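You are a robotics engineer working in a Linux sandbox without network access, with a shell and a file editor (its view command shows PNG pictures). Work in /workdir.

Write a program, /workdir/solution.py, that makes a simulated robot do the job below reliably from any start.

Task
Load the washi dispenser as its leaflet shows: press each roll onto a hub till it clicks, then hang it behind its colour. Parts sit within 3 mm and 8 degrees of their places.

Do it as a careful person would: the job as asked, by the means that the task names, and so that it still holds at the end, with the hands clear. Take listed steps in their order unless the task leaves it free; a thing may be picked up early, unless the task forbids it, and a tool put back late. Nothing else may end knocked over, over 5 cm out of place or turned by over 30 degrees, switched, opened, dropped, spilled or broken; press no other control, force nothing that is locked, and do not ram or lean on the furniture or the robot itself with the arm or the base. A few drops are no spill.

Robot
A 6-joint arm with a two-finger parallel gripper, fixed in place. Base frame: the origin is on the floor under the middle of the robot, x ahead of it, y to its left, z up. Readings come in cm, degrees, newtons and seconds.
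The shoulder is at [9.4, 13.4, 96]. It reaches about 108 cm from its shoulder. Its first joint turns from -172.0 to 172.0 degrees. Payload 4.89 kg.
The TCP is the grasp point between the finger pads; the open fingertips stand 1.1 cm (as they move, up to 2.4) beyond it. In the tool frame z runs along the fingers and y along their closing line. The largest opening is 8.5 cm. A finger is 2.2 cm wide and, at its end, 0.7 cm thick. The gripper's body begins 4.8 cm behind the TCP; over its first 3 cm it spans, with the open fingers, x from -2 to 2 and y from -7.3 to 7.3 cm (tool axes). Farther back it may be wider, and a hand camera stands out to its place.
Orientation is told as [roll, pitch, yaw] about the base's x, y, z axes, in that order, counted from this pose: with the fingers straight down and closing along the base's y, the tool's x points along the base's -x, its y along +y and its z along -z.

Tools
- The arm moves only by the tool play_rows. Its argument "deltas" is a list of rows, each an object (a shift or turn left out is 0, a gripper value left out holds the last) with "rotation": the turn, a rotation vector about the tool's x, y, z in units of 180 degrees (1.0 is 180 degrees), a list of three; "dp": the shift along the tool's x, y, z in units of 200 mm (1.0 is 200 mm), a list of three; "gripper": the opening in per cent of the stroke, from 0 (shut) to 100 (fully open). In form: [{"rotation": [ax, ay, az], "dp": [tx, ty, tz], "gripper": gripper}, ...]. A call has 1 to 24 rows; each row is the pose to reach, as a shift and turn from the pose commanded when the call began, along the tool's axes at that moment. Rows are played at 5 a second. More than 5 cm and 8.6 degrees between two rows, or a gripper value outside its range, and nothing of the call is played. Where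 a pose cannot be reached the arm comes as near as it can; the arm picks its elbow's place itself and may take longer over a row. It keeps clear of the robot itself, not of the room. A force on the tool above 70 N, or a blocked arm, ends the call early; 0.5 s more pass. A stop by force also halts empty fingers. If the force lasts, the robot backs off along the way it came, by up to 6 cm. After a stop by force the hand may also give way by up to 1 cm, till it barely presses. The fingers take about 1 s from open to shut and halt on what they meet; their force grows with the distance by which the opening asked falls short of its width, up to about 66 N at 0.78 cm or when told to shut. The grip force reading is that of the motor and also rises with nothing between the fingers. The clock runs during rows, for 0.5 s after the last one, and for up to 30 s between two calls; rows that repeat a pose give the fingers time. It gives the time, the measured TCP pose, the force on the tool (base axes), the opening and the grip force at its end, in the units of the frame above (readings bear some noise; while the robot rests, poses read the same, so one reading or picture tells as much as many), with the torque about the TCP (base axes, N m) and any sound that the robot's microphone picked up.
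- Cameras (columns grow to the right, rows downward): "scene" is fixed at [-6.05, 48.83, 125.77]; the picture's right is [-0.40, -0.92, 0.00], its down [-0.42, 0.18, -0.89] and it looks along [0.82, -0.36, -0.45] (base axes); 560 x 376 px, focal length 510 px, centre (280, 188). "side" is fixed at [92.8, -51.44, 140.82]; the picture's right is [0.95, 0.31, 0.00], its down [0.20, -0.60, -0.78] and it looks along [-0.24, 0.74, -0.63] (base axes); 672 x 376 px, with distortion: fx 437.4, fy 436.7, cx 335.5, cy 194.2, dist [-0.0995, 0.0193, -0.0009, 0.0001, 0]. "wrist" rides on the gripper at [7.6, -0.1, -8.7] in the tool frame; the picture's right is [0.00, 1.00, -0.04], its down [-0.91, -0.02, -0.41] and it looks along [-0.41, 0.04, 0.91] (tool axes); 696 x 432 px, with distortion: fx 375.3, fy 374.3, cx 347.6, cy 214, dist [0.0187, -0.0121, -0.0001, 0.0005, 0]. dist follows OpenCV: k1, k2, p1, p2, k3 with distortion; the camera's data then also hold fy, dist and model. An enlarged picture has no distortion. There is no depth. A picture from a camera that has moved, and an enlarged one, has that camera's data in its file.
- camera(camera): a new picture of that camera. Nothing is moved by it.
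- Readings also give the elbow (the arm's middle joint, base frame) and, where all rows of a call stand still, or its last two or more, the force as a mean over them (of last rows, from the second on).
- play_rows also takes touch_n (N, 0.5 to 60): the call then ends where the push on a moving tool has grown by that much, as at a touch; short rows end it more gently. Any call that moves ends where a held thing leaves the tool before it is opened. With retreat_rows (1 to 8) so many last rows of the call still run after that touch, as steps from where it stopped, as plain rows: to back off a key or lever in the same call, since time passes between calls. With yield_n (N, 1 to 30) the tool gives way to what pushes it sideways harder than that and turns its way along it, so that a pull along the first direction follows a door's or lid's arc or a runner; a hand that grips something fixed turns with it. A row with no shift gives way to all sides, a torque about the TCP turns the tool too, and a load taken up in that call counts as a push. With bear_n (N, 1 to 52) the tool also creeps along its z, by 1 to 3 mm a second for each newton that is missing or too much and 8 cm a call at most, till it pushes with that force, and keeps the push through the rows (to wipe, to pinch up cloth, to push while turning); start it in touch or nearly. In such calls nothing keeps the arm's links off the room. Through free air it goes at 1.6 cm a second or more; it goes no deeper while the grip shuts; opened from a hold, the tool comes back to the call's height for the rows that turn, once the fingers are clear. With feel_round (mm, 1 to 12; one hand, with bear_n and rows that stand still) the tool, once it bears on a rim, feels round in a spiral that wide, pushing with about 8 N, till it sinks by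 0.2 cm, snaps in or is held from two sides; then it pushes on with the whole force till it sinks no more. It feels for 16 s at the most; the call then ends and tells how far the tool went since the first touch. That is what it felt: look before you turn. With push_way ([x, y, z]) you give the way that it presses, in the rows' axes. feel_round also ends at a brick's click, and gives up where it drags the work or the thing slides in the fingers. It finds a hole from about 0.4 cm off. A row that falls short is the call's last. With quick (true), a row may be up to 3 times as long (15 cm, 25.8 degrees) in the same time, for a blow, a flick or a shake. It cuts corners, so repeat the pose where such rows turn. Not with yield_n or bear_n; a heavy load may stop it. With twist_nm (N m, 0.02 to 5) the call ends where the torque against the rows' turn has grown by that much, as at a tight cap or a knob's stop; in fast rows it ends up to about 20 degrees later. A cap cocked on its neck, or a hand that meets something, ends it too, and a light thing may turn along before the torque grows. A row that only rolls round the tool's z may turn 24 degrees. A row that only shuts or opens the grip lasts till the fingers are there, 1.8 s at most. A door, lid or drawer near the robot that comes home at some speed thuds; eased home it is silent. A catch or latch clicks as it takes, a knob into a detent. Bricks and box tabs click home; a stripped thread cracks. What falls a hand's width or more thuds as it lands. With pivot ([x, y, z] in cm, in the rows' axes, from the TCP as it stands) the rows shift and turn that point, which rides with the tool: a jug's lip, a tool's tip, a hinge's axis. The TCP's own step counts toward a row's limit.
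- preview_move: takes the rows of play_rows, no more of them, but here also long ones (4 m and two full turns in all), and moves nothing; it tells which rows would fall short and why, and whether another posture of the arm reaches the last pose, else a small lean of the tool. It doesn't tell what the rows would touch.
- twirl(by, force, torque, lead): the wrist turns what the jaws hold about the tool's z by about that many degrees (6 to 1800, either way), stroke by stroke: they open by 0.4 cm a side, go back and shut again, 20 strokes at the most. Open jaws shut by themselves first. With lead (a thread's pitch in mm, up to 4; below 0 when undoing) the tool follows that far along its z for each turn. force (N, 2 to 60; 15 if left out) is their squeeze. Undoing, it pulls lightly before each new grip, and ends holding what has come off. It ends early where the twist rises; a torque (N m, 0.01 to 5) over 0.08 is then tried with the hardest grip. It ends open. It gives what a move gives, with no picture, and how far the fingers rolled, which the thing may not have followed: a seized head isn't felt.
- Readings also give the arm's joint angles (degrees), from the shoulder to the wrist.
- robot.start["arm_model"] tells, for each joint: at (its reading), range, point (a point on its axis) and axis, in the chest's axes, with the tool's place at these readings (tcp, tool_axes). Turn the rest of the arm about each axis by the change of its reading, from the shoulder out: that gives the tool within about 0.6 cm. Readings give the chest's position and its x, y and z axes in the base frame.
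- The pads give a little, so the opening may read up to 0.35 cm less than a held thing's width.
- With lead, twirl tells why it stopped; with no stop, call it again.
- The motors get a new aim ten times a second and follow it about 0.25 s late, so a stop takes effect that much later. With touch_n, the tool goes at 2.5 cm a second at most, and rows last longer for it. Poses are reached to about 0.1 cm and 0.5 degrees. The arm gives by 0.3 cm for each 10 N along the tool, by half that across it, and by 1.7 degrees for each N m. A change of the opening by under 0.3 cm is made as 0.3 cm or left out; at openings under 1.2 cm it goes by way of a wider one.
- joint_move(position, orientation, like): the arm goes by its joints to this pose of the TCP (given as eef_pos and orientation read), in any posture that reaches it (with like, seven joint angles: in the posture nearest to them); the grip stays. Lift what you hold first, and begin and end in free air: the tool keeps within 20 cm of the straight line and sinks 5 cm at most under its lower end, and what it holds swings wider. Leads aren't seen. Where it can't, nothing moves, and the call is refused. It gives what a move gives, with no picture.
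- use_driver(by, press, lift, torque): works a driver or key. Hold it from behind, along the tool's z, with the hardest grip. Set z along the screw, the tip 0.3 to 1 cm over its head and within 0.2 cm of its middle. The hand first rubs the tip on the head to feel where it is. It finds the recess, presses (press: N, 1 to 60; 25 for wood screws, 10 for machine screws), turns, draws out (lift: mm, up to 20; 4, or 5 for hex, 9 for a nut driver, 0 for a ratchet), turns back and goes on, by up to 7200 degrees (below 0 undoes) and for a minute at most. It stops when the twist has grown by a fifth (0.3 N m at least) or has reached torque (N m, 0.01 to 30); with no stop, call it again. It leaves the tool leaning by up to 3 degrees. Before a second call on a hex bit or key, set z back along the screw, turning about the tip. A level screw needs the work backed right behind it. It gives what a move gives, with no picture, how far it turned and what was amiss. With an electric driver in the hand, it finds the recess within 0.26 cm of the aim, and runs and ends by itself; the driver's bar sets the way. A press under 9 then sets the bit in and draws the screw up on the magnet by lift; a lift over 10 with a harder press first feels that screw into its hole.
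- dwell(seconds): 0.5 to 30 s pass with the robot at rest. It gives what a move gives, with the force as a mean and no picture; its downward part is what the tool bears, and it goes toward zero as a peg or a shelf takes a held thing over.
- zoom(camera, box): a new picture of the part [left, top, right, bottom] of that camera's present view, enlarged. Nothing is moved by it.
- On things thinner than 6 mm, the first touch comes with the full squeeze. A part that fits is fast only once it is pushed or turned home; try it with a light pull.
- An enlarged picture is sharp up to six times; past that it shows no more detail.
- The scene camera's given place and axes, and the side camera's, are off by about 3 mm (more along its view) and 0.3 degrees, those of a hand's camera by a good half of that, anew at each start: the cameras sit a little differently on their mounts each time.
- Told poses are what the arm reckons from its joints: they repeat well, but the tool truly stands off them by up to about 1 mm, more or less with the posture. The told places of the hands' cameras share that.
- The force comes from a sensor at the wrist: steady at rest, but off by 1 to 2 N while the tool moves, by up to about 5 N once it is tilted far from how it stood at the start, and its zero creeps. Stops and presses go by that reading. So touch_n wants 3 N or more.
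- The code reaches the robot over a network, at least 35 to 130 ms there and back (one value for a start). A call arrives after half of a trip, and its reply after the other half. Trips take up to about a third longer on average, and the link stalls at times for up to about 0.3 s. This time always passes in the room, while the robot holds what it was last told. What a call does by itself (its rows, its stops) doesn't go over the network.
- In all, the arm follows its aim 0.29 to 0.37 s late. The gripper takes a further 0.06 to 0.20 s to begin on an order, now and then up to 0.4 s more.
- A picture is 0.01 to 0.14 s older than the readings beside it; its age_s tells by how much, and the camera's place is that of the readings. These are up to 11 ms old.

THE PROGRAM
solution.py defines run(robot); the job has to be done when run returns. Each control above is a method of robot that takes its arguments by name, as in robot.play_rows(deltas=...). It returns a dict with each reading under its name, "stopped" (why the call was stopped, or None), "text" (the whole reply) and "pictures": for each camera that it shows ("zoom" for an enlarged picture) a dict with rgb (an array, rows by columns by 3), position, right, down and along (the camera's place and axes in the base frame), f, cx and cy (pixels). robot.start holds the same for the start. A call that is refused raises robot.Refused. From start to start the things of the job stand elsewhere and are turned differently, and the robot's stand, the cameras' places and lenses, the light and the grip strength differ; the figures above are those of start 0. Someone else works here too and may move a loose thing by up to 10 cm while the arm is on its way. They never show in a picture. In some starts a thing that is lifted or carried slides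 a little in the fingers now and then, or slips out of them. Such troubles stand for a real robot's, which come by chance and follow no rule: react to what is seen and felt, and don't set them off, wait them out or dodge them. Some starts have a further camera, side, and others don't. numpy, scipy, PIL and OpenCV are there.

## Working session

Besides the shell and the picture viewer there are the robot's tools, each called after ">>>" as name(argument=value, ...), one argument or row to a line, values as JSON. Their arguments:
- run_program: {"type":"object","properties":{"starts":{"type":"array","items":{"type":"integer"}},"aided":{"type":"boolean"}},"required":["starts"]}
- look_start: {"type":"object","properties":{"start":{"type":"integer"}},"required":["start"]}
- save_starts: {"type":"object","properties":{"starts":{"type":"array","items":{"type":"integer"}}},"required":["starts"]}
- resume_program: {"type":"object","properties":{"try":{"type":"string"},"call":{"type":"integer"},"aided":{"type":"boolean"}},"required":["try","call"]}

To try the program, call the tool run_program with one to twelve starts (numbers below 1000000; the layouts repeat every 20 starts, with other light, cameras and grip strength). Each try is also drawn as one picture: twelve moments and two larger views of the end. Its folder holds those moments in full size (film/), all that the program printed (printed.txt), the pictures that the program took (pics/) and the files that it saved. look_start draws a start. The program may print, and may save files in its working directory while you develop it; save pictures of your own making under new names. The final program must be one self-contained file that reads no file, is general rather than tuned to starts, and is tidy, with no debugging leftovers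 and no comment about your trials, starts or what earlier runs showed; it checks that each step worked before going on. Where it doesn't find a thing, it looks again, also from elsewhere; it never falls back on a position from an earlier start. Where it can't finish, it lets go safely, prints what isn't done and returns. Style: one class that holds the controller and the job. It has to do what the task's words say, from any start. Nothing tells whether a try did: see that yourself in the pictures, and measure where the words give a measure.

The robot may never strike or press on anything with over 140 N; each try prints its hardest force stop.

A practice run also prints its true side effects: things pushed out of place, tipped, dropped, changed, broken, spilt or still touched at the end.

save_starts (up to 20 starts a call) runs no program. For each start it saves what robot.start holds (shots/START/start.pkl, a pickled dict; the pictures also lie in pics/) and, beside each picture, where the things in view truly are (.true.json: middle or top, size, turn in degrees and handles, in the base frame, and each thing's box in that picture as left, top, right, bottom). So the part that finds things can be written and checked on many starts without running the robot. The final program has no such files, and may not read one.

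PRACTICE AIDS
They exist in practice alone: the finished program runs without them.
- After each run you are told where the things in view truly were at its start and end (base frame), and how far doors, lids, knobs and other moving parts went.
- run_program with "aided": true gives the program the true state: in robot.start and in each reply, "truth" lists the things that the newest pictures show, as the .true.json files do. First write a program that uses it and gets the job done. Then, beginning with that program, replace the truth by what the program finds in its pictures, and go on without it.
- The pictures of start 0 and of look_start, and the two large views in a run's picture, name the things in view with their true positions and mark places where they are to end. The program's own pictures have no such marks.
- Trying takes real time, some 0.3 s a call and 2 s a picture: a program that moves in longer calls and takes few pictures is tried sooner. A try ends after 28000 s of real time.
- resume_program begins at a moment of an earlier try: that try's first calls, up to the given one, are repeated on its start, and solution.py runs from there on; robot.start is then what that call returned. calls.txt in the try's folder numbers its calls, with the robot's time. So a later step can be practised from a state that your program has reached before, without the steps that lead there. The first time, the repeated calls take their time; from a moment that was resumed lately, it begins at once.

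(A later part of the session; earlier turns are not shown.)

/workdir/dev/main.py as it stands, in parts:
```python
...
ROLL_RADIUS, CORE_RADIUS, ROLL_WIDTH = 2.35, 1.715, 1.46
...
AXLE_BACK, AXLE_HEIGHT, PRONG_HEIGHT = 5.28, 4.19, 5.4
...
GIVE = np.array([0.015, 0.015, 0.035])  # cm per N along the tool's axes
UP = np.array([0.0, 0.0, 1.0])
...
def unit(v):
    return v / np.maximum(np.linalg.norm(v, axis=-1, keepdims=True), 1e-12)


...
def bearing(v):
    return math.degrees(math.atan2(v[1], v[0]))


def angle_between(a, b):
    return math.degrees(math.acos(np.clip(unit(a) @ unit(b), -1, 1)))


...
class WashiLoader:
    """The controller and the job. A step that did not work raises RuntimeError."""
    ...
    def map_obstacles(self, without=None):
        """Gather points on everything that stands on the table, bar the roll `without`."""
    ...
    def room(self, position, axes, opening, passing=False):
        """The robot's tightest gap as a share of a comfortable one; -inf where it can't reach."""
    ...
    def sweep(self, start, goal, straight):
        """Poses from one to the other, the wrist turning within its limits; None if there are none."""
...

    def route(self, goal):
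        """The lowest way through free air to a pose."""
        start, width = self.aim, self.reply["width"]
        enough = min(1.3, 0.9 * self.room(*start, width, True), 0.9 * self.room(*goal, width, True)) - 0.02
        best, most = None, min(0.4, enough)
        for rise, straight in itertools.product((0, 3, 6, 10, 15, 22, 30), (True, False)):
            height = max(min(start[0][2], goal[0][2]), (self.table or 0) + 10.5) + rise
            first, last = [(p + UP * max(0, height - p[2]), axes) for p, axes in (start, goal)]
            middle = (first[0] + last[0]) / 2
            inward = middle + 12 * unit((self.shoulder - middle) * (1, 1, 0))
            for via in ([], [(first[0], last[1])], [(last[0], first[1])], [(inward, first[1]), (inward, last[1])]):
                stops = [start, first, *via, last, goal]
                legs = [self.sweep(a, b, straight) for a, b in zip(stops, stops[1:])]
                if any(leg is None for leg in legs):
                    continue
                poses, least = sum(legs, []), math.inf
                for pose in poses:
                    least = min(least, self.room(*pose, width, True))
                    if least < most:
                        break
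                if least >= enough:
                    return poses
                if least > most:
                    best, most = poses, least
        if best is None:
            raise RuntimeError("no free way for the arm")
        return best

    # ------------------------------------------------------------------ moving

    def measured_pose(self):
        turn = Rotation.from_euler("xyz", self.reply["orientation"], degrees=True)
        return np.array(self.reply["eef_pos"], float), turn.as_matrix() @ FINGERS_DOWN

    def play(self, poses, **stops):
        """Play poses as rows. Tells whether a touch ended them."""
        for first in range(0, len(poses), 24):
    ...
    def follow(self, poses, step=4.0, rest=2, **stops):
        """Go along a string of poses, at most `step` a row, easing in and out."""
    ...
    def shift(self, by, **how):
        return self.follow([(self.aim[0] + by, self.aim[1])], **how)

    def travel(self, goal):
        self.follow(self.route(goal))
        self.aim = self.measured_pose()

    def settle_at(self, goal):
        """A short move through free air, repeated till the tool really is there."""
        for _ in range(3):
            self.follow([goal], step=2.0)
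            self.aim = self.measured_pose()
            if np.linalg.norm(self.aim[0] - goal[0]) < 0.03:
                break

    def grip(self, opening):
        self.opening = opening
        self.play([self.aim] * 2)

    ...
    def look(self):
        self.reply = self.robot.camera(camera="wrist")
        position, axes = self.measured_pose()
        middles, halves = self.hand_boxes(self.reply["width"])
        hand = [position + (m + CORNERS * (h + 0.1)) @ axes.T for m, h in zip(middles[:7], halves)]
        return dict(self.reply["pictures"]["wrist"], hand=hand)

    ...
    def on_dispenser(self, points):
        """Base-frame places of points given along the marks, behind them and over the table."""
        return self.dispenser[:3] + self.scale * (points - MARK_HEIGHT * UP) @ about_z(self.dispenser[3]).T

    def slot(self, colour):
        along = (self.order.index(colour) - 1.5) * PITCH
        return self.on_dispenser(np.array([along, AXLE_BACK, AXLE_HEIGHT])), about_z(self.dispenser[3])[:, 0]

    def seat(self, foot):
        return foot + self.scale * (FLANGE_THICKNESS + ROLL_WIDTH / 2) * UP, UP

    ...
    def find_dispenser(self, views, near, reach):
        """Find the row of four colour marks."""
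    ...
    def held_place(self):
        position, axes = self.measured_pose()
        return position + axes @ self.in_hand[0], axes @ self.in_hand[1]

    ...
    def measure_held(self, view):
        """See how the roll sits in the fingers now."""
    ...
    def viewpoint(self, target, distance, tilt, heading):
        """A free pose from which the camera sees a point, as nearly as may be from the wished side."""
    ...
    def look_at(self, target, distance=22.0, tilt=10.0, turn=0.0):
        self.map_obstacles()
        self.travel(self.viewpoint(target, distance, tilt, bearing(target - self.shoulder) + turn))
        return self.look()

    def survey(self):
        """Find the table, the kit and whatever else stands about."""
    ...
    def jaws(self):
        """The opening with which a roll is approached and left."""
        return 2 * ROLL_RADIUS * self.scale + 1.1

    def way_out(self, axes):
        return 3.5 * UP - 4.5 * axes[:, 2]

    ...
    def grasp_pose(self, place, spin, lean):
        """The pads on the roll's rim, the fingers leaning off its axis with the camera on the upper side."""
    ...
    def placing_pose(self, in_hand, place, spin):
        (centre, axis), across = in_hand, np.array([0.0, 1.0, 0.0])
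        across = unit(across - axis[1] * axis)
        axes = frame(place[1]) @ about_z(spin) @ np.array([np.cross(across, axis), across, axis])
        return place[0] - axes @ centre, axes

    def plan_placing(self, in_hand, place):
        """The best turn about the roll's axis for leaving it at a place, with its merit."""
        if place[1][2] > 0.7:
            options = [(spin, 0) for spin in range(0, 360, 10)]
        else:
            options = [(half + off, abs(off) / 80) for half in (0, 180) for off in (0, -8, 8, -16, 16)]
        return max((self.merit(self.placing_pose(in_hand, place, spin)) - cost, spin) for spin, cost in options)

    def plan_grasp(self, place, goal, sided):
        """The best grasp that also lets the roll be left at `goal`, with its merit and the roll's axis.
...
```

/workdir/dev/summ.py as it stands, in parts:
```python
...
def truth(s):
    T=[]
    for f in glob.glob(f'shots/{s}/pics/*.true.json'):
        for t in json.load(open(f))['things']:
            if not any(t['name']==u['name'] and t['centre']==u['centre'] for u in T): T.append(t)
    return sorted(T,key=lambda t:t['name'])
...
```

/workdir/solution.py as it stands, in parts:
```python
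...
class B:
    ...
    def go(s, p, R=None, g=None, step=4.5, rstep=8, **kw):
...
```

View /workdir/dev/a.png

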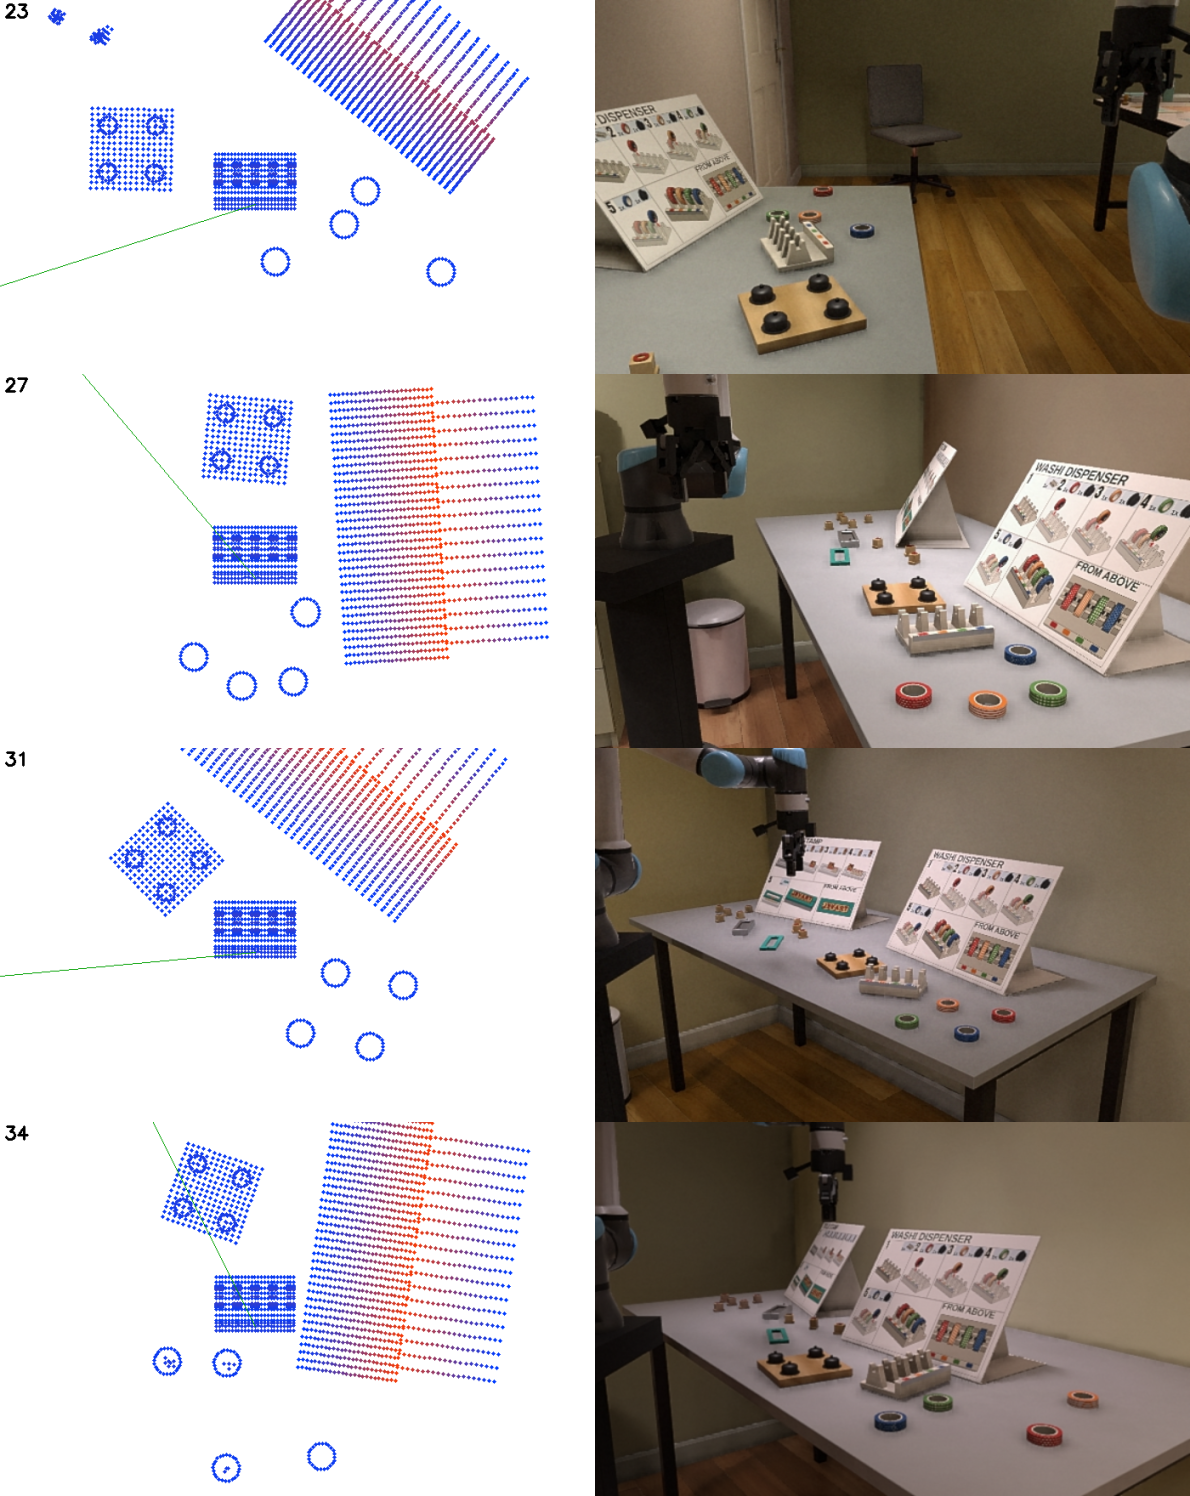

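```bash
cd /workdir && python - <<'EOF'
s=open('dev/main.py').read()
a=s.index('    def route(self, goal):'); b=s.index('    # ------------------------------------------------------------------ moving')
s=s[:a]+'''    def route(self, goal):
        """The shortest way through free air to a pose, passing over everything low."""
        start, width, ways = self.aim, self.reply["width"], []
        for rise, straight in itertools.product((0, 4, 9, 16, 28), (True, False)):
            height = max(min(start[0][2], goal[0][2]), (self.table or 0) + 10.5) + rise
            first, last = [(p + UP * max(0, height - p[2]), axes) for p, axes in (start, goal)]
            middle = (first[0] + last[0]) / 2
            inward = middle + 12 * unit((self.shoulder - middle) * (1, 1, 0))
            for via in ([], [(first[0], last[1])], [(last[0], first[1])], [(inward, first[1]), (inward, last[1])]):
                stops = [start, first, *via, last, goal]
                legs = [self.sweep(a, b, straight) for a, b in zip(stops, stops[1:])]
                if all(legs):
                    ways.append(sum(legs, []))
        enough = min(1.3, 0.9 * self.room(*start, width, True), 0.9 * self.room(*goal, width, True)) - 0.1
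        best, most = None, min(0.4, enough)
        for poses in sorted(ways, key=len):
            least = math.inf
            for pose in poses:
                least = min(least, self.room(*pose, width, True))
                if least < most:
                    break
            if least >= enough:
                return poses
            if least > most:
                best, most = poses, least
        if best is None:
            raise RuntimeError("no free way for the arm")
        return best

'''+s[b:]
s=s.replace("abs(off) / 80)","abs(off) / 25)")
s+='''
    def plan_transfer(self, colour, place):
        """The grasp for a roll's next move, its axis for that move, and where it is to go."""
        if colour in self.clicked:
            centre, axis = self.slot(colour)
            goals = [((centre, axis), 0)] + [((centre, -axis), 0.55)] * (not self.in_slot(colour))
        else:
            seats = [self.seat(foot) for foot in self.hubs]
            if not seats:
                raise RuntimeError("no free hub")
            goals = [(max(seats, key=lambda seat: sum(max(0, self.merit(self.grasp_pose(seat, spin, 65)))
                                                      for spin in range(0, 360, 10))), 0)]
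        best = (-math.inf,)
        for goal, cost in goals:
            merit, pose, axis = self.plan_grasp(place, goal, colour in self.clicked)
            if merit - cost > best[0]:
                best = (merit - cost, pose, axis, goal)
        if len(best) == 1:
            raise RuntimeError("no free grasp")
        return best[1:]

    # ------------------------------------------------------------------ the job

    def in_slot(self, colour):
        (centre, axis), (wanted, along) = self.rolls[colour], self.slot(colour)
        return np.linalg.norm(centre - wanted) < 0.3 and abs(axis @ along) > math.cos(math.radians(8))

    def pick(self, colour):
        """Take a roll up. Gives the place that it is to go to."""
        self.map_obstacles(without=colour)
        centre = self.rolls[colour][0]
        (position, axes), axis, goal = self.plan_transfer(colour, self.rolls[colour])
        self.map_obstacles()
        self.opening = self.jaws()
        self.travel((position + self.way_out(axes), axes))
        place = self.measure_roll([self.look()], colour, (centre, axis), loose=False)
        if place is None:
            raise RuntimeError("the roll isn't where it was")
        self.rolls[colour] = place
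        position = position + place[0] - centre
        if (self.follow([(position + share * self.way_out(axes), axes) for share in (0.6, 0.45)], rest=0)
                or self.follow([(position, axes)], step=0.5, touch_n=6)):
            raise RuntimeError("the fingers met something")
        self.grip(0)
        if abs(self.reply["width"] - 2 * ROLL_RADIUS * self.scale) > 0.45:
            raise RuntimeError("the fingers didn't close on the roll")
        position, axes = self.measured_pose()
        self.held, self.in_hand = colour, ((place[0] - position) @ axes * (1, 0, 1), unit(place[1] @ axes * (1, 0, 1)))
        self.shift(4 * UP, step=1.0, rest=0)
        return goal

    def pose_for(self, place):
        """The pose that leaves the held roll at a place."""
        self.map_obstacles()
        merit, spin = self.plan_placing(self.in_hand, place)
        if merit < 0.1:
            raise RuntimeError("no room to leave the roll")
        return spin

    def lower(self, place, spin, height):
        """Lower the held roll straight down to its place, and check that it comes to rest there."""
        position, axes = self.placing_pose(self.in_hand, place, spin)
        self.settle_at((position + height * UP, axes))
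        touched = (self.shift((0.5 - height) * UP, step=0.4, rest=0, touch_n=4)
                   or self.shift(-0.9 * UP, step=0.15, touch_n=4))
        gap = self.held_place()[0][2] - place[0][2]
        if not touched or gap > 0.35:
            self.shift((height - gap) * UP, step=1.0)
            raise RuntimeError("the roll didn't come to rest in its place")

    def let_go(self):
        self.held = None
        self.grip(self.jaws())
        self.shift(self.way_out(self.aim[1]), step=1.5, rest=0)

    def push_home(self):
        """Push down, harder step by step, until the hub clicks. Tells whether it did."""
        start, axes = self.aim
        for _ in range(14):
            if "snap" in self.sounds or self.reply["wrist_force"][2] > 58:
                break
            self.play([(self.aim[0] - 6 * axes @ (GIVE * axes[2]), axes)])
        self.follow([(start, axes)], step=0.6, rest=0)
        return "snap" in self.sounds

    def press(self, colour, goal):
        """Click the held roll onto a hub."""
        spin = self.pose_for(goal)
        position, axes = self.placing_pose(self.in_hand, goal, spin)
        self.travel((position + UP - 11 * axes[:, 2], axes))
        view = self.look()
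        self.measure_held(view)
        index = np.argmin([np.linalg.norm(foot - goal[0]) for foot in self.hubs])
        foot = self.measure_hub(view, self.hubs[index])
        if foot is None:
            raise RuntimeError("the hub isn't where it was")
        self.sounds = ""
        self.lower(self.seat(foot), spin, 3.0)
        if not self.push_home():
            raise RuntimeError("no click")
        del self.hubs[index]
        self.clicked.add(colour)
        self.rolls[colour] = self.seat(foot)
        self.let_go()

    def hang(self, colour, goal):
        """Hang the held roll behind its colour."""
        spin = self.pose_for(goal)
        position, axes = self.placing_pose(self.in_hand, goal, spin)
        self.travel((position + 6.5 * UP, axes))
        view = self.look()
        self.measure_held(view)
        if self.measure_dispenser(view) is None:
            raise RuntimeError("the dispenser isn't where it was")
        centre, axis = self.slot(colour)
        axis = axis * np.sign(axis @ goal[1])
        self.lower((centre + 0.05 * axis, axis), spin, 4.2)
        self.rolls[colour] = centre, axis
        self.let_go()

    def load(self, colour):
        for _ in range(3):
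            if self.in_slot(colour) and self.rolls[colour][1] @ self.slot(colour)[1] > 0:
                return
            goal = self.pick(colour)
            (self.hang if colour in self.clicked else self.press)(colour, goal)

    def run(self):
        self.survey()
        for colour in self.order:
            self.load(colour)
        self.look_at(self.on_dispenser(np.array([0, AXLE_BACK, AXLE_HEIGHT])))


def run(robot):
    WashiLoader(robot).run()
'''
open('dev/main.py','w').write(s)
EOF
cat > dev/debug.py <<'EOF'


# ---- development harness
import pickle, time, traceback
def r2(v): return np.round(np.asarray(v,float),2).tolist()
class Spy:
    def __init__(s, robot):
        s.r=robot; s.start=robot.start; s.Refused=robot.Refused; s.truth={}; s.n=0; s.note(robot.start)
    def note(s, rep):
        for t in rep.get('truth') or []:
            s.truth[t['name']]=t
    def __getattr__(s, name):
        def f(**kw):
            rep=getattr(s.r,name)(**kw); s.n+=1; s.note(rep)
            odd=[l for l in rep['text'].splitlines() if l.startswith('heard') or 'reach' in l]
            if odd or rep['stopped']: print('   #%d t%.0f'%(s.n,rep['t']),odd,(rep['stopped'] or '')[:70],'F',rep.get('wrist_force'),'w',rep.get('width'))
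            return rep
        return f
class Dev(WashiLoader):
    k=0
    def dump(self,name,**kw):
        self.k+=1; st={k:v for k,v in self.__dict__.items() if k not in('robot','reply','obstacles','clutter')}
        for key in ('views',):
            if key in kw: kw[key]=[dict(v,rgb=np.float16(v['rgb'])) for v in kw[key]]
        pickle.dump((st,kw),open('d%02d_%s.pkl'%(self.k,name),'wb')); return 'd%02d'%self.k
    def tr(self,n): return self.robot.truth.get(n,{}).get('centre')
    def fit_outline(self,views,*a,**k):
        x,ag=super().fit_outline(views,*a,**k); self.ag=round(float(ag),2)
        if len(x)==11: self.dump('calib',views=views,truth=self.robot.truth)
        return x,ag
    def calibrate(self):
        ok=super().calibrate(); D=self.robot.truth.get('washi dispenser')
        print('calib',ok,self.ag,'disp',r2(self.dispenser),'s %.4f'%self.scale,'table %.2f'%self.table,'lens',r2(self.lens_error),'true',D and (D['foot_top_z'],D['size'],D['yaw']))
        return ok
    def measure_roll(self,views,colour,place,loose):
        d=self.dump('roll',views=views,colour=colour,place=place,loose=loose)
        p=super().measure_roll(views,colour,place,loose)
        print(' ',d,'roll',colour,'loose' if loose else '',self.ag,p and (r2(p[0]),'d',r2(p[0]-place[0]),'%.1f'%angle_between(p[1],place[1])),'true',self.tr(colour+' washi roll'))
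        return p
    def measure_hub(self,view,foot):
        d=self.dump('hub',views=[view],foot=foot)
        p=super().measure_hub(view,foot); print(' ',d,'hub',self.ag,p is not None and (r2(p),r2(p-foot))); return p
    def measure_dispenser(self,view,*a):
        b=self.dispenser.copy(); c=super().measure_dispenser(view,*a)
        d=self.dump('disp',views=[c or view],before=b)
        print(' ',d,'disp',self.ag,r2(self.dispenser-b)); return c
    def lower(self,place,*a):
        try: return super().lower(place,*a)
        finally: print('  lowered: off',r2(self.held_place()[0]-place[0]),'F',self.reply['wrist_force'])
    def pick(self,c):
        print('PICK',c,'#%d t%.0f'%(self.robot.n,self.reply['t'])); g=super().pick(c); print('  in hand',r2(self.in_hand),'w',self.reply['width']); return g
def run(robot):
    Dev(Spy(robot)).run()
EOF
cat > dev/build.sh <<'EOF'
cd /workdir; cat dev/main.py dev/debug.py > solution.py; python -m py_compile solution.py
EOF
sh dev/build.sh
```

```text
(no output)
```

>>> run_program(
  starts=[2,6],
  aided=true,
)

```text
start 2: the program crashed; ended at 5 s after 3 calls; force stops 0; side effects: none; picture: runs/008_start2/film.png
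truly, at the start (base frame, cm): washi dispenser middle [41.0, -51.5, 76.4], turned -91.0 degrees; tape hub middle [34.8, -21.4, 76.4], turned -144.0 degrees; tape hub middle [42.8, -19.5, 76.4], turned 85.0 degrees; tape hub middle [36.7, -29.5, 76.4], turned 99.0 degrees; tape hub middle [44.7, -27.6, 76.4], turned 137.0 degrees; red washi roll middle [49.7, -60.2, 74.5], turned 115.0 degrees; orange washi roll middle [45.1, -75.3, 74.5], turned 63.0 degrees; green washi roll middle [58.7, -65.8, 74.5], turned 66.0 degrees; blue washi roll middle [40.8, -66.3, 74.5], turned 152.0 degrees; hub block middle [39.7, -24.5, 74.6], turned -77.0 degrees; dispenser leaflet middle [70.1, -39.5, 86.9], turned -97.0 degrees
truly, at the end (base frame, cm): washi dispenser middle [41.0, -51.5, 76.4], turned -91.0 degrees; tape hub middle [34.8, -21.4, 76.4], turned -144.0 degrees; tape hub middle [42.8, -19.5, 76.4], turned 85.0 degrees; tape hub middle [36.7, -29.5, 76.4], turned 99.0 degrees; tape hub middle [44.7, -27.6, 76.4], turned 137.0 degrees; red washi roll middle [49.7, -60.2, 74.5], turned 115.0 degrees; orange washi roll middle [45.1, -75.3, 74.5], turned 63.0 degrees; green washi roll middle [58.7, -65.8, 74.5], turned 66.0 degrees; blue washi roll middle [40.8, -66.3, 74.5], turned 152.0 degrees
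Traceback (most recent call last):
  File "solution.py", line 1044, in run
    Dev(Spy(robot)).run()
    ~~~~~~~~~~~~~~~~~~~^^
  File "solution.py", line 984, in run
    self.survey()
    ~~~~~~~~~~~^^
  File "solution.py", line 751, in survey
    views += self.scan(headings, radius, 18)
             ~~~~~~~~~^^^^^^^^^^^^^^^^^^^^^^
  File "solution.py", line 725, in scan
    views.append(self.look())
                 ~~~~~~~~~^^
  File "solution.py", line 393, in look
    position, axes = self.measured_pose()
                     ~~~~~~~~~~~~~~~~~~^^
  File "solution.py", line 299, in measured_pose
    turn = Rotation.from_euler("xyz", self.reply["orientation"], degrees=True)
                                      ~~~~~~~~~~^^^^^^^^^^^^^^^
KeyError: 'orientation'

start 6: the program crashed; ended at 5 s after 3 calls; force stops 0; side effects: none; picture: runs/008_start6/film.png
truly, at the start (base frame, cm): washi dispenser middle [69.3, 9.6, 75.6], turned 89.0 degrees; tape hub middle [45.8, 10.9, 75.6], turned -99.0 degrees; tape hub middle [47.1, 18.9, 75.6], turned -119.0 degrees; tape hub middle [53.8, 9.6, 75.6], turned 47.0 degrees; tape hub middle [55.2, 17.6, 75.6], turned 40.0 degrees; red washi roll middle [84.9, -20.6, 73.6], turned 136.0 degrees; orange washi roll middle [74.1, -11.0, 73.6], turned 126.0 degrees; green washi roll middle [97.2, 0.3, 73.6], turned 127.0 degrees; blue washi roll middle [82.1, -5.0, 73.6], turned -55.0 degrees; hub block middle [50.5, 14.3, 73.8], turned -9.0 degrees
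truly, at the end (base frame, cm): washi dispenser middle [69.3, 9.6, 75.6], turned 89.0 degrees; tape hub middle [45.8, 10.9, 75.6], turned -99.0 degrees; tape hub middle [47.1, 18.9, 75.6], turned -119.0 degrees; tape hub middle [53.8, 9.6, 75.6], turned 47.0 degrees; tape hub middle [55.2, 17.6, 75.6], turned 40.0 degrees; red washi roll middle [84.9, -20.6, 73.6], turned 136.0 degrees; orange washi roll middle [74.1, -11.0, 73.6], turned 126.0 degrees; green washi roll middle [97.2, 0.3, 73.6], turned 127.0 degrees; blue washi roll middle [82.1, -5.0, 73.6], turned -55.0 degrees; letter r block middle [38.6, 46.9, 74.3], turned -2.0 degrees; locking collar middle [28.6, 42.7, 73.3], turned -62.0 degrees; letter o block middle [43.4, 45.7, 74.3], turned -26.0 degrees; letter v block middle [31.9, 50.8, 74.3], turned -16.0 degrees
Traceback (most recent call last):
  File "solution.py", line 1044, in run
    Dev(Spy(robot)).run()
    ~~~~~~~~~~~~~~~~~~~^^
  File "solution.py", line 984, in run
    self.survey()
    ~~~~~~~~~~~^^
  File "solution.py", line 751, in survey
    views += self.scan(headings, radius, 18)
             ~~~~~~~~~^^^^^^^^^^^^^^^^^^^^^^
  File "solution.py", line 725, in scan
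    views.append(self.look())
                 ~~~~~~~~~^^
  File "solution.py", line 393, in look
    position, axes = self.measured_pose()
                     ~~~~~~~~~~~~~~~~~~^^
  File "solution.py", line 299, in measured_pose
    turn = Rotation.from_euler("xyz", self.reply["orientation"], degrees=True)
                                      ~~~~~~~~~~^^^^^^^^^^^^^^^
KeyError: 'orientation'
```

```bash
cd /workdir && python - <<'EOF'
s=open('dev/main.py').read()
s=s.replace('''        self.reply = self.robot.camera(camera="wrist")
        position, axes''','''        position, axes''')
s=s.replace('''dict(self.reply["pictures"]["wrist"], hand=hand)''','''dict(self.robot.camera(camera="wrist")["pictures"]["wrist"], hand=hand)''')
open('dev/main.py','w').write(s)
s=open('dev/debug.py').read()
s=s.replace('''    Dev(Spy(robot)).run()''','''    try: Dev(Spy(robot)).run()
    except Exception: print(traceback.format_exc()[-700:])''')
s=s.replace('''import pickle, time, traceback
''','''import pickle, time, traceback, builtins
LOG=open('log.txt','w')
def print(*a): builtins.print(*a,file=LOG,flush=True)
''')
open('dev/debug.py','w').write(s)
EOF
sh dev/build.sh
```

```text
(no output)
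```

>>> run_program(
  starts=[2,6],
  aided=true,
)

```text
start 2: the program ran to its end; ended at 333 s after 188 calls; force stops 0; side effects: none; picture: runs/009_start2/film.png
truly, at the start (base frame, cm): washi dispenser middle [41.0, -51.5, 76.4], turned -91.0 degrees; tape hub middle [34.8, -21.4, 76.4], turned -144.0 degrees; tape hub middle [42.8, -19.5, 76.4], turned 85.0 degrees; tape hub middle [36.7, -29.5, 76.4], turned 99.0 degrees; tape hub middle [44.7, -27.6, 76.4], turned 137.0 degrees; red washi roll middle [49.7, -60.2, 74.5], turned 115.0 degrees; orange washi roll middle [45.1, -75.3, 74.5], turned 63.0 degrees; green washi roll middle [58.7, -65.8, 74.5], turned 66.0 degrees; blue washi roll middle [40.8, -66.3, 74.5], turned 152.0 degrees; hub block middle [39.7, -24.5, 74.6], turned -77.0 degrees; dispenser leaflet middle [70.1, -39.5, 86.9], turned -97.0 degrees
truly, at the end (base frame, cm): washi dispenser middle [41.0, -51.5, 76.4], turned -91.0 degrees; tape hub middle [42.3, -50.0, 78.1], turned -1.0 degrees; tape hub middle [42.2, -53.2, 78.1], turned 179.0 degrees; tape hub middle [42.4, -46.8, 78.1], turned -1.0 degrees; tape hub middle [42.2, -56.4, 78.1], turned 179.0 degrees; red washi roll middle [42.4, -46.8, 78.1], turned 179.0 degrees; orange washi roll middle [42.3, -50.0, 78.1], turned 179.0 degrees; green washi roll middle [42.2, -53.2, 78.1], turned -1.0 degrees; blue washi roll middle [42.2, -56.4, 78.1], turned 179.0 degrees; dispenser leaflet middle [70.1, -39.5, 86.9], turned -97.0 degrees; hub block middle [39.8, -24.5, 74.6], turned -77.0 degrees

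start 6: the program ran to its end; ended at 331 s after 185 calls; force stops 0; side effects: none; picture: runs/009_start6/film.png
truly, at the start (base frame, cm): washi dispenser middle [69.3, 9.6, 75.6], turned 89.0 degrees; tape hub middle [45.8, 10.9, 75.6], turned -99.0 degrees; tape hub middle [47.1, 18.9, 75.6], turned -119.0 degrees; tape hub middle [53.8, 9.6, 75.6], turned 47.0 degrees; tape hub middle [55.2, 17.6, 75.6], turned 40.0 degrees; red washi roll middle [84.9, -20.6, 73.6], turned 136.0 degrees; orange washi roll middle [74.1, -11.0, 73.6], turned 126.0 degrees; green washi roll middle [97.2, 0.3, 73.6], turned 127.0 degrees; blue washi roll middle [82.1, -5.0, 73.6], turned -55.0 degrees; hub block middle [50.5, 14.3, 73.8], turned -9.0 degrees
truly, at the end (base frame, cm): washi dispenser middle [69.3, 9.6, 75.6], turned 89.0 degrees; tape hub middle [68.1, 11.2, 77.2], turned -1.0 degrees; tape hub middle [68.0, 4.9, 77.2], turned -1.0 degrees; tape hub middle [68.2, 14.4, 77.2], turned -1.0 degrees; tape hub middle [68.1, 8.1, 77.2], turned 179.0 degrees; red washi roll middle [68.0, 4.9, 77.2], turned -1.0 degrees; orange washi roll middle [68.1, 8.1, 77.2], turned -1.0 degrees; green washi roll middle [68.1, 11.2, 77.2], turned -1.0 degrees; blue washi roll middle [68.2, 14.4, 77.2], turned -1.0 degrees; hub block middle [50.5, 14.3, 73.8], turned -9.0 degrees; dispenser leaflet middle [95.4, 28.8, 85.5], turned -18.0 degrees
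```

```bash
cd /workdir && cat runs/009_start2/log.txt runs/009_start6/log.txt
```

```text
  d01 disp 0.94 [0.0, 0.01, -0.15, 0.61]
  d02 disp 1.0 [-0.11, -0.1, -0.23, 0.4]
  d03 disp 1.0 [-0.05, 0.02, -0.15, 0.04]
  d04 disp 1.0 [0.09, -0.09, -0.28, 0.17]
  d05 disp 1.0 [0.08, 0.08, -0.19, -0.14]
calib True 0.99 disp [36.95, -51.47, 77.22, -90.67] s 1.0013 table 73.85 lens [0.04, 0.07, 0.03, 0.09, -0.1, -0.05] true ([73.7, 79.1], [14.0, 9.7, 5.4], -91.0)
PICK red #44 t74
  d07 roll red  0.99 ([49.77, -60.11, 74.59], 'd', [0.1, 0.0, 0.0], '0.0') true [49.7, -60.2, 74.5]
  in hand [[0.02, -0.0, 1.67], [0.0, -0.0, -1.0]] w 4.69
  d08 roll red loose 1.0 ([36.75, -29.35, 88.52], 'd', [-0.05, 0.07, 0.02], '0.2') true [36.7, -29.3, 88.4]
  d09 hub 1.0 ([36.67, -29.47, 75.63], [-0.02, -0.03, -0.0])
   #58 t105 [] stopped in row 6: the force on the tool changed by as much as was aske F [-0.1, 0.0, 1.0] w 4.69
  lowered: off [0.04, 0.03, 0.14] F [-0.1, 0.0, 1.0]
   #61 t108 ['heard: snap']  F [-3.0, 2.5, 14.7] w 4.69
PICK red #64 t113
  d10 roll red  1.0 ([36.58, -29.69, 76.54], 'd', [-0.08, -0.22, -0.0], '0.0') true [36.7, -29.5, 76.4]
  in hand [[-0.78, -0.0, 1.26], [0.91, -0.0, -0.42]] w 4.69
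  d11 roll red loose 1.0 ([42.31, -46.64, 84.5], 'd', [-0.02, 0.07, -0.04], '0.4') true [42.4, -46.6, 84.3]
  d12 disp 1.0 [-0.02, -0.06, 0.01, -0.04]
   #79 t142 [] stopped in row 6: the force on the tool changed by as much as was aske F [1.6, -0.7, 1.9] w 4.69
  lowered: off [0.03, 0.01, 0.17] F [1.6, -0.7, 1.9]
PICK orange #81 t145
  d13 roll orange  0.99 ([45.03, -75.27, 74.59], 'd', [-0.08, -0.03, 0.0], '0.0') true [45.1, -75.3, 74.5]
  in hand [[0.01, -0.0, 1.68], [0.0, -0.0, -1.0]] w 4.64
  d14 roll orange loose 1.0 ([34.63, -21.43, 88.46], 'd', [-0.07, 0.02, 0.06], '0.2') true [34.6, -21.5, 88.3]
  d15 hub 0.98 ([34.78, -21.42, 75.63], [-0.0, 0.02, 0.0])
   #95 t170 [] stopped in row 5: the force on the tool changed by as much as was aske F [-0.4, 0.3, 1.0] w 4.64
  lowered: off [-0.03, -0.09, 0.21] F [-0.4, 0.3, 1.0]
   #98 t173 ['heard: snap']  F [-0.6, 3.3, 14.9] w 4.64
PICK orange #101 t178
  d16 roll orange  0.99 ([34.67, -21.7, 76.55], 'd', [-0.11, -0.29, -0.0], '0.0') true [34.8, -21.5, 76.4]
  in hand [[-0.72, -0.0, 1.21], [0.91, 0.0, -0.42]] w 4.64
  d17 roll orange loose 0.98 ([42.28, -49.93, 84.5], 'd', [-0.03, 0.04, -0.05], '0.1') true [42.3, -49.9, 84.3]
  d18 disp 1.0 [0.02, -0.0, 0.01, 0.2]
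   #117 t210 [] stopped in row 6: the force on the tool changed by as much as was aske F [0.9, -0.6, 1.2] w 4.64
  lowered: off [-0.0, -0.01, 0.18] F [0.9, -0.6, 1.2]
PICK green #119 t213
  d19 roll green  0.96 ([58.7, -65.69, 74.59], 'd', [-0.09, -0.05, 0.0], '0.0') true [58.7, -65.8, 74.5]
  in hand [[0.0, 0.0, 1.68], [0.01, 0.0, -1.0]] w 4.6
  d20 roll green loose 0.89 ([42.65, -19.52, 88.54], 'd', [-0.07, -0.02, 0.08], '0.2') true [42.7, -19.6, 88.3]
  d21 hub 1.0 ([42.8, -19.5, 75.63], [0.02, 0.04, 0.0])
   #131 t235 [] stopped in row 6: the force on the tool changed by as much as was aske F [-0.2, 0.7, 0.5] w 4.6
  lowered: off [-0.0, -0.05, 0.21] F [-0.2, 0.7, 0.5]
   #134 t237 ['heard: snap']  F [-0.9, 2.4, 13.3] w 4.6
PICK green #137 t242
  d22 roll green  1.0 ([43.01, -19.49, 76.55], 'd', [0.21, 0.01, -0.0], '0.0') true [42.8, -19.6, 76.4]
  in hand [[-0.71, -0.0, 1.26], [0.91, 0.0, -0.42]] w 4.6
  d23 roll green loose 0.78 ([42.16, -53.13, 84.47], 'd', [-0.04, 0.03, -0.05], '0.4') true [42.2, -53.1, 84.3]
  d24 disp 0.97 [-0.05, 0.01, 0.01, -0.22]
   #150 t266 [] stopped in row 7: the force on the tool changed by as much as was aske F [1.8, -0.2, 1.9] w 4.6
  lowered: off [-0.0, -0.0, 0.17] F [1.8, -0.2, 1.9]
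PICK blue #152 t270
  d25 roll blue  0.97 ([40.73, -66.29, 74.59], 'd', [-0.07, 0.07, 0.0], '0.0') true [40.8, -66.3, 74.5]
  in hand [[-0.02, -0.0, 1.65], [0.01, -0.0, -1.0]] w 4.69
  d26 roll blue loose 0.95 ([44.68, -27.37, 88.38], 'd', [-0.02, -0.02, 0.07], '0.1') true [44.7, -27.4, 88.2]
  d27 hub 0.98 ([44.7, -27.52, 75.63], [0.02, -0.08, -0.0])
   #164 t291 [] stopped in row 6: the force on the tool changed by as much as was aske F [-0.1, 0.4, 0.8] w 4.69
  lowered: off [0.01, -0.02, 0.22] F [-0.1, 0.4, 0.8]
   #167 t294 ['heard: snap']  F [-1.8, 2.7, 13.9] w 4.69
PICK blue #170 t298
  d28 roll blue  0.97 ([44.82, -27.31, 76.55], 'd', [0.12, 0.21, -0.0], '0.0') true [44.7, -27.5, 76.4]
  in hand [[-0.72, 0.0, 1.23], [0.91, 0.0, -0.42]] w 4.69
  d29 roll blue loose 0.99 ([42.01, -56.4, 84.37], 'd', [-0.05, 0.08, -0.07], '0.1') true [42.1, -56.4, 84.2]
  d30 disp 1.0 [0.01, -0.01, -0.0, -0.2]
   #184 t324 [] stopped in row 7: the force on the tool changed by as much as was aske F [1.7, -0.1, 1.3] w 4.69
  lowered: off [0.05, 0.02, 0.17] F [1.7, -0.1, 1.3]
  d01 disp 1.0 [-0.03, -0.05, 0.37, -0.41]
  d02 disp 1.0 [-0.05, 0.16, 0.28, -0.15]
  d03 disp 1.0 [0.16, 0.16, 0.45, -0.09]
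  d04 disp 1.0 [-0.22, -0.14, 0.39, 0.25]
  d05 disp 1.0 [0.04, -0.15, 0.32, 0.04]
calib True 0.95 disp [73.26, 9.49, 76.14, 88.63] s 0.9705 table 72.88 lens [0.07, -0.13, -0.14, -0.06, -0.23, -0.09] true ([72.9, 78.3], [13.8, 9.6, 5.3], 89.0)
PICK red #44 t73
  d07 roll red  1.0 ([84.88, -20.77, 73.58], 'd', [0.34, -0.26, -0.0], '0.0') true [84.9, -20.6, 73.6]
  in hand [[0.04, -0.0, 1.75], [0.0, -0.0, -1.0]] w 4.65
  d08 roll red loose 1.0 ([47.01, 19.05, 87.32], 'd', [0.05, 0.0, -0.2], '0.1') true [47.0, 19.2, 87.6]
  d09 hub 0.95 ([47.08, 18.92, 74.6], [0.09, -0.11, -0.0])
   #58 t107 ['heard: snap'] stopped in row 8: the force on the tool changed by as much as was aske F [0.4, 0.0, 0.2] w 4.65
  lowered: off [-0.02, -0.03, -0.1] F [0.4, 0.0, 0.2]
PICK red #61 t111
  d10 roll red  0.95 ([46.95, 18.68, 75.49], 'd', [-0.13, -0.24, 0.0], '0.0') true [47.0, 19.0, 75.6]
  in hand [[-0.8, 0.0, 1.23], [0.91, -0.0, -0.42]] w 4.59
  d11 roll red loose 0.99 ([68.03, 5.0, 83.4], 'd', [-0.05, 0.04, -0.02], '0.4') true [68.1, 5.0, 83.7]
  d12 disp 1.0 [-0.07, -0.1, -0.06, -0.06]
   #77 t141 [] stopped in row 7: the force on the tool changed by as much as was aske F [0.8, -0.8, -0.1] w 4.59
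  lowered: off [-0.01, -0.05, -0.02] F [0.8, -0.8, -0.1]
PICK orange #79 t144
  d13 roll orange  0.98 ([74.1, -10.94, 73.58], 'd', [0.12, -0.03, -0.0], '0.0') true [74.1, -11.0, 73.6]
  in hand [[-0.02, 0.0, 1.71], [0.0, -0.0, -1.0]] w 4.65
  d14 roll orange loose 1.0 ([54.97, 17.81, 87.45], 'd', [-0.04, -0.0, -0.19], '0.4') true [55.1, 17.7, 87.7]
  d15 hub 0.95 ([55.08, 17.67, 74.6], [0.19, -0.06, -0.0])
   #93 t169 ['heard: snap'] stopped in row 8: the force on the tool changed by as much as was aske F [0.5, -0.1, 0.4] w 4.65
  lowered: off [0.01, 0.03, -0.14] F [0.5, -0.1, 0.4]
PICK orange #96 t174
  d16 roll orange  0.84 ([55.05, 17.35, 75.49], 'd', [-0.03, -0.32, 0.0], '0.0') true [55.2, 17.6, 75.6]
  in hand [[-0.8, -0.0, 1.2], [0.91, -0.0, -0.42]] w 4.59
  d17 roll orange loose 0.94 ([67.96, 7.99, 83.31], 'd', [-0.06, 0.06, -0.02], '0.3') true [68.0, 8.0, 83.6]
  d18 disp 1.0 [0.01, 0.03, -0.05, -0.01]
   #112 t204 [] stopped in row 7: the force on the tool changed by as much as was aske F [1.2, -1.2, 0.1] w 4.59
  lowered: off [-0.05, 0.05, 0.03] F [1.2, -1.2, 0.1]
PICK green #114 t208
  d19 roll green  1.0 ([97.03, 0.34, 73.58], 'd', [0.25, -0.04, -0.0], '0.0') true [97.2, 0.3, 73.6]
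  in hand [[-0.02, -0.0, 1.67], [-0.0, 0.0, -1.0]] w 4.59
  d20 roll green loose 0.65 ([45.69, 11.36, 87.25], 'd', [-0.03, 0.02, -0.22], '0.2') true [45.6, 11.3, 87.5]
  d21 hub 1.0 ([45.79, 10.95, 74.6], [0.1, -0.18, -0.0])
   #126 t230 [] stopped in row 6: the force on the tool changed by as much as was aske F [-0.3, -0.1, 0.9] w 4.59
  lowered: off [-0.01, -0.01, 0.0] F [-0.3, -0.1, 0.9]
   #128 t232 ['heard: snap']  F [-1.5, 0.1, 8.5] w 4.59
PICK green #131 t237
  d22 roll green  0.64 ([45.94, 11.05, 75.49], 'd', [0.15, 0.1, 0.0], '0.0') true [45.7, 10.8, 75.6]
  in hand [[-0.78, -0.0, 1.33], [0.91, 0.0, -0.42]] w 4.65
  d23 roll green loose 1.0 ([68.06, 11.3, 83.42], 'd', [-0.06, 0.17, 0.02], '0.4') true [68.1, 11.3, 83.7]
  d24 disp 1.0 [-0.02, 0.08, 0.03, -0.06]
   #146 t264 [] stopped in row 8: the force on the tool changed by as much as was aske F [1.4, -0.9, 0.6] w 4.65
  lowered: off [-0.0, 0.0, 0.02] F [1.4, -0.9, 0.6]
PICK blue #148 t267
  d25 roll blue  0.98 ([82.07, -4.93, 73.59], 'd', [0.18, -0.02, 0.0], '0.0') true [82.1, -5.0, 73.6]
  in hand [[0.03, 0.0, 1.71], [-0.0, 0.0, -1.0]] w 4.65
  d26 roll blue loose 1.0 ([53.59, 9.72, 87.23], 'd', [-0.03, 0.02, -0.21], '0.1') true [53.6, 9.6, 87.5]
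  d27 hub 1.0 ([53.84, 9.6, 74.6], [0.25, -0.02, 0.0])
   #160 t289 [] stopped in row 7: the force on the tool changed by as much as was aske F [0.5, 0.1, 0.1] w 4.65
  lowered: off [-0.04, 0.03, -0.01] F [0.5, 0.1, 0.1]
   #163 t291 ['heard: snap']  F [-2.3, 0.1, 14.1] w 4.65
PICK blue #166 t296
  d28 roll blue  0.65 ([53.98, 9.78, 75.49], 'd', [0.14, 0.18, 0.0], '0.0') true [53.9, 9.5, 75.6]
  in hand [[-0.75, 0.0, 1.34], [0.91, 0.0, -0.42]] w 4.65
  d29 roll blue loose 1.0 ([68.06, 14.5, 83.45], 'd', [-0.04, 0.11, 0.04], '0.3') true [68.1, 14.5, 83.8]
  d30 disp 1.0 [0.03, 0.05, -0.01, 0.09]
   #181 t324 [] stopped in row 8: the force on the tool changed by as much as was aske F [0.9, -0.8, 1.4] w 4.65
  lowered: off [-0.01, 0.01, 0.03] F [0.9, -0.8, 1.4]
```

View /workdir/runs/009_start6/film.png

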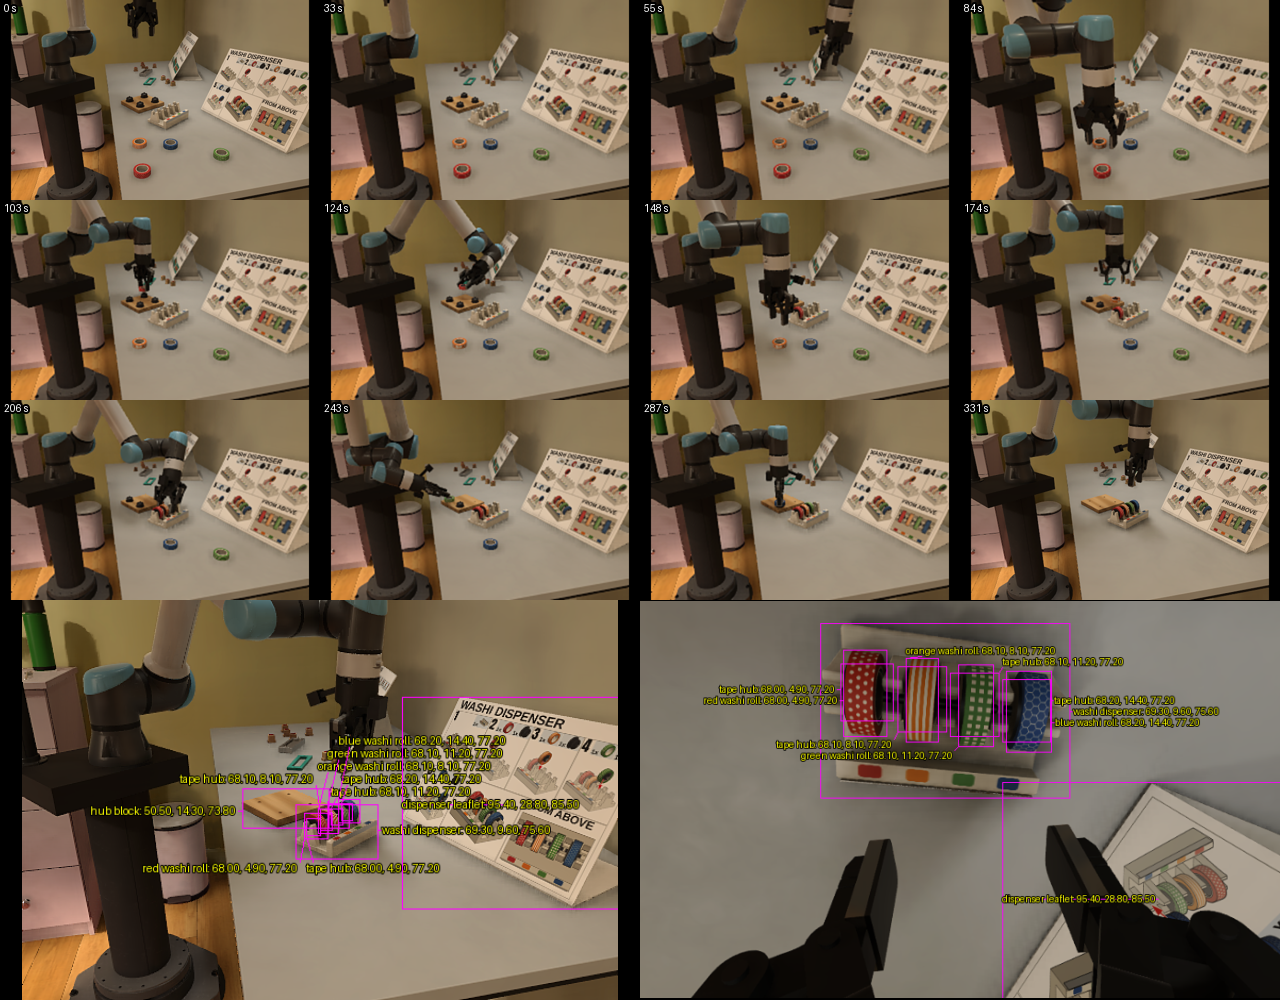

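```bash
cd /workdir && ls runs/009_start6 runs/009_start6/pics | head -150 | tr '\n' ' '; du -sh runs; df -h . | tail -1; cat runs/009_start6/pics/$(ls runs/009_start6/pics | grep zoom.json | head -1); sed -n 25,48p runs/009_start6/calls.txt | cut -c1-160
```

```text
runs/009_start6: calls.txt d01_disp.pkl d02_disp.pkl d03_disp.pkl d04_disp.pkl d05_disp.pkl d06_calib.pkl d07_roll.pkl d08_roll.pkl d09_hub.pkl d10_roll.pkl d11_roll.pkl d12_disp.pkl d13_roll.pkl d14_roll.pkl d15_hub.pkl d16_roll.pkl d17_roll.pkl d18_disp.pkl d19_roll.pkl d20_roll.pkl d21_hub.pkl d22_roll.pkl d23_roll.pkl d24_disp.pkl d25_roll.pkl d26_roll.pkl d27_hub.pkl d28_roll.pkl d29_roll.pkl d30_disp.pkl film film.png log.txt pics printed.txt solution.py  runs/009_start6/pics: 000_scene.json 000_scene.png 000_side.json 000_side.png 000_wrist.json 000_wrist.png 003_wrist.json 003_wrist.png 006_wrist.json 006_wrist.png 008_wrist.json 008_wrist.png 010_wrist.json 010_wrist.png 013_wrist.json 013_wrist.png 015_wrist.json 015_wrist.png 017_wrist.json 017_wrist.png 020_wrist.json 020_wrist.png 022_wrist.json 022_wrist.png 024_wrist.json 024_wrist.png 027_wrist.json 027_wrist.png 029_wrist.json 029_wrist.png 031_wrist.json 031_wrist.png 034_wrist.json 034_wrist.png 037_wrist.json 037_wrist.png 038_zoom.json 038_zoom.png 040_wrist.json 040_wrist.png 041_zoom.json 041_zoom.png 044_wrist.json 044_wrist.png 045_zoom.json 045_zoom.png 048_wrist.json 048_wrist.png 049_zoom.json 049_zoom.png 051_wrist.json 051_wrist.png 052_zoom.json 052_zoom.png 055_wrist.json 055_wrist.png 063_wrist.json 063_wrist.png 064_zoom.json 064_zoom.png 077_wrist.json 077_wrist.png 086_wrist.json 086_wrist.png 087_zoom.json 087_zoom.png 088_zoom.json 088_zoom.png 099_wrist.json 099_wrist.png 106_wrist.json 106_wrist.png 107_zoom.json 107_zoom.png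 119_wrist.json 119_wrist.png 128_wrist.json 128_wrist.png 129_zoom.json 129_zoom.png 130_zoom.json 130_zoom.png 140_wrist.json 140_wrist.png 147_wrist.json 147_wrist.png 148_zoom.json 148_zoom.png 159_wrist.json 159_wrist.png 166_wrist.json 166_wrist.png 167_zoom.json 167_zoom.png 168_zoom.json 168_zoom.png 178_wrist.json 178_wrist.png 185_wrist.json 185_wrist.png 186_zoom.json 186_zoom.png 198_wrist.json 198_wrist.png 205_wrist.json 205_wrist.png 206_zoom.json 206_zoom.png 207_zoom.json 207_zoom.png 741M	runs
/dev/vda        252G  2.3G   79G   3% /
{"position": [70.97, 9.45, 105.27], "right": [-0.0793, 0.9956, 0.0502], "down": [0.9461, 0.0593, 0.3183], "along": [0.3139, 0.0727, -0.9467], "f": 1348.8, "cx": 420.9, "cy": 552.6, "age_s": 0.038}25 42.2 s camera
26 44.3 s play_rows
27 44.4 s camera
28 46.5 s play_rows
29 46.6 s camera
30 55.4 s play_rows
31 55.4 s camera
32 55.7 s zoom
33 59.3 s play_rows
34 59.4 s camera
35 59.6 s zoom
36 63.0 s play_rows
37 63.1 s camera
38 63.3 s zoom
39 69.0 s play_rows
40 69.0 s camera
41 69.3 s zoom
42 73.1 s play_rows
43 73.2 s camera
44 73.4 s zoom
45 83.9 s play_rows
46 84.0 s camera
47 85.3 s play_rows
48 88.2 s play_rows
```

```bash
cd /workdir
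cat > dev/exp.py <<'EOF'

class Exp(Dev):
    def calibrate(self):
        views=[]
        for distance, tilt, turn, aside in ((26,5,0,0),(26,5,0,11),(26,5,0,-11),(17,5,0,0),(19, 30, -80,0), (19, 25, -160,0), (19, 30, 10,0), (19, 25, 100,0)):
            self.map_obstacles(); t=self.dispenser[:3]
            p,R=self.viewpoint(t, distance, tilt, bearing(t - self.shoulder) + turn)
            while self.room(p+aside*R[:,1],R,8.5,True)<1.4: aside*=0.8
            self.travel((p+aside*R[:,1],R)); a=self.measured_pose(); view=self.look()
            self.find_dispenser([view], t, 5)
            close=WashiLoader.measure_dispenser(self,view,0.5)
            self.play([self.aim]*4); b=self.measured_pose()
            print(aside,'moved',r2(b[0]-a[0]),r2(Rotation.from_matrix(a[1].T@b[1]).as_rotvec(degrees=True)))
            views.append(close)
        self.dump('calib',views=views,truth=self.robot.truth)
        raise KeyError
def run(robot):
    try: Exp(Spy(robot)).run()
    except Exception: print(traceback.format_exc()[-200:])
EOF
cat dev/main.py dev/debug.py dev/exp.py > solution.py
```

```text
(no output)
```

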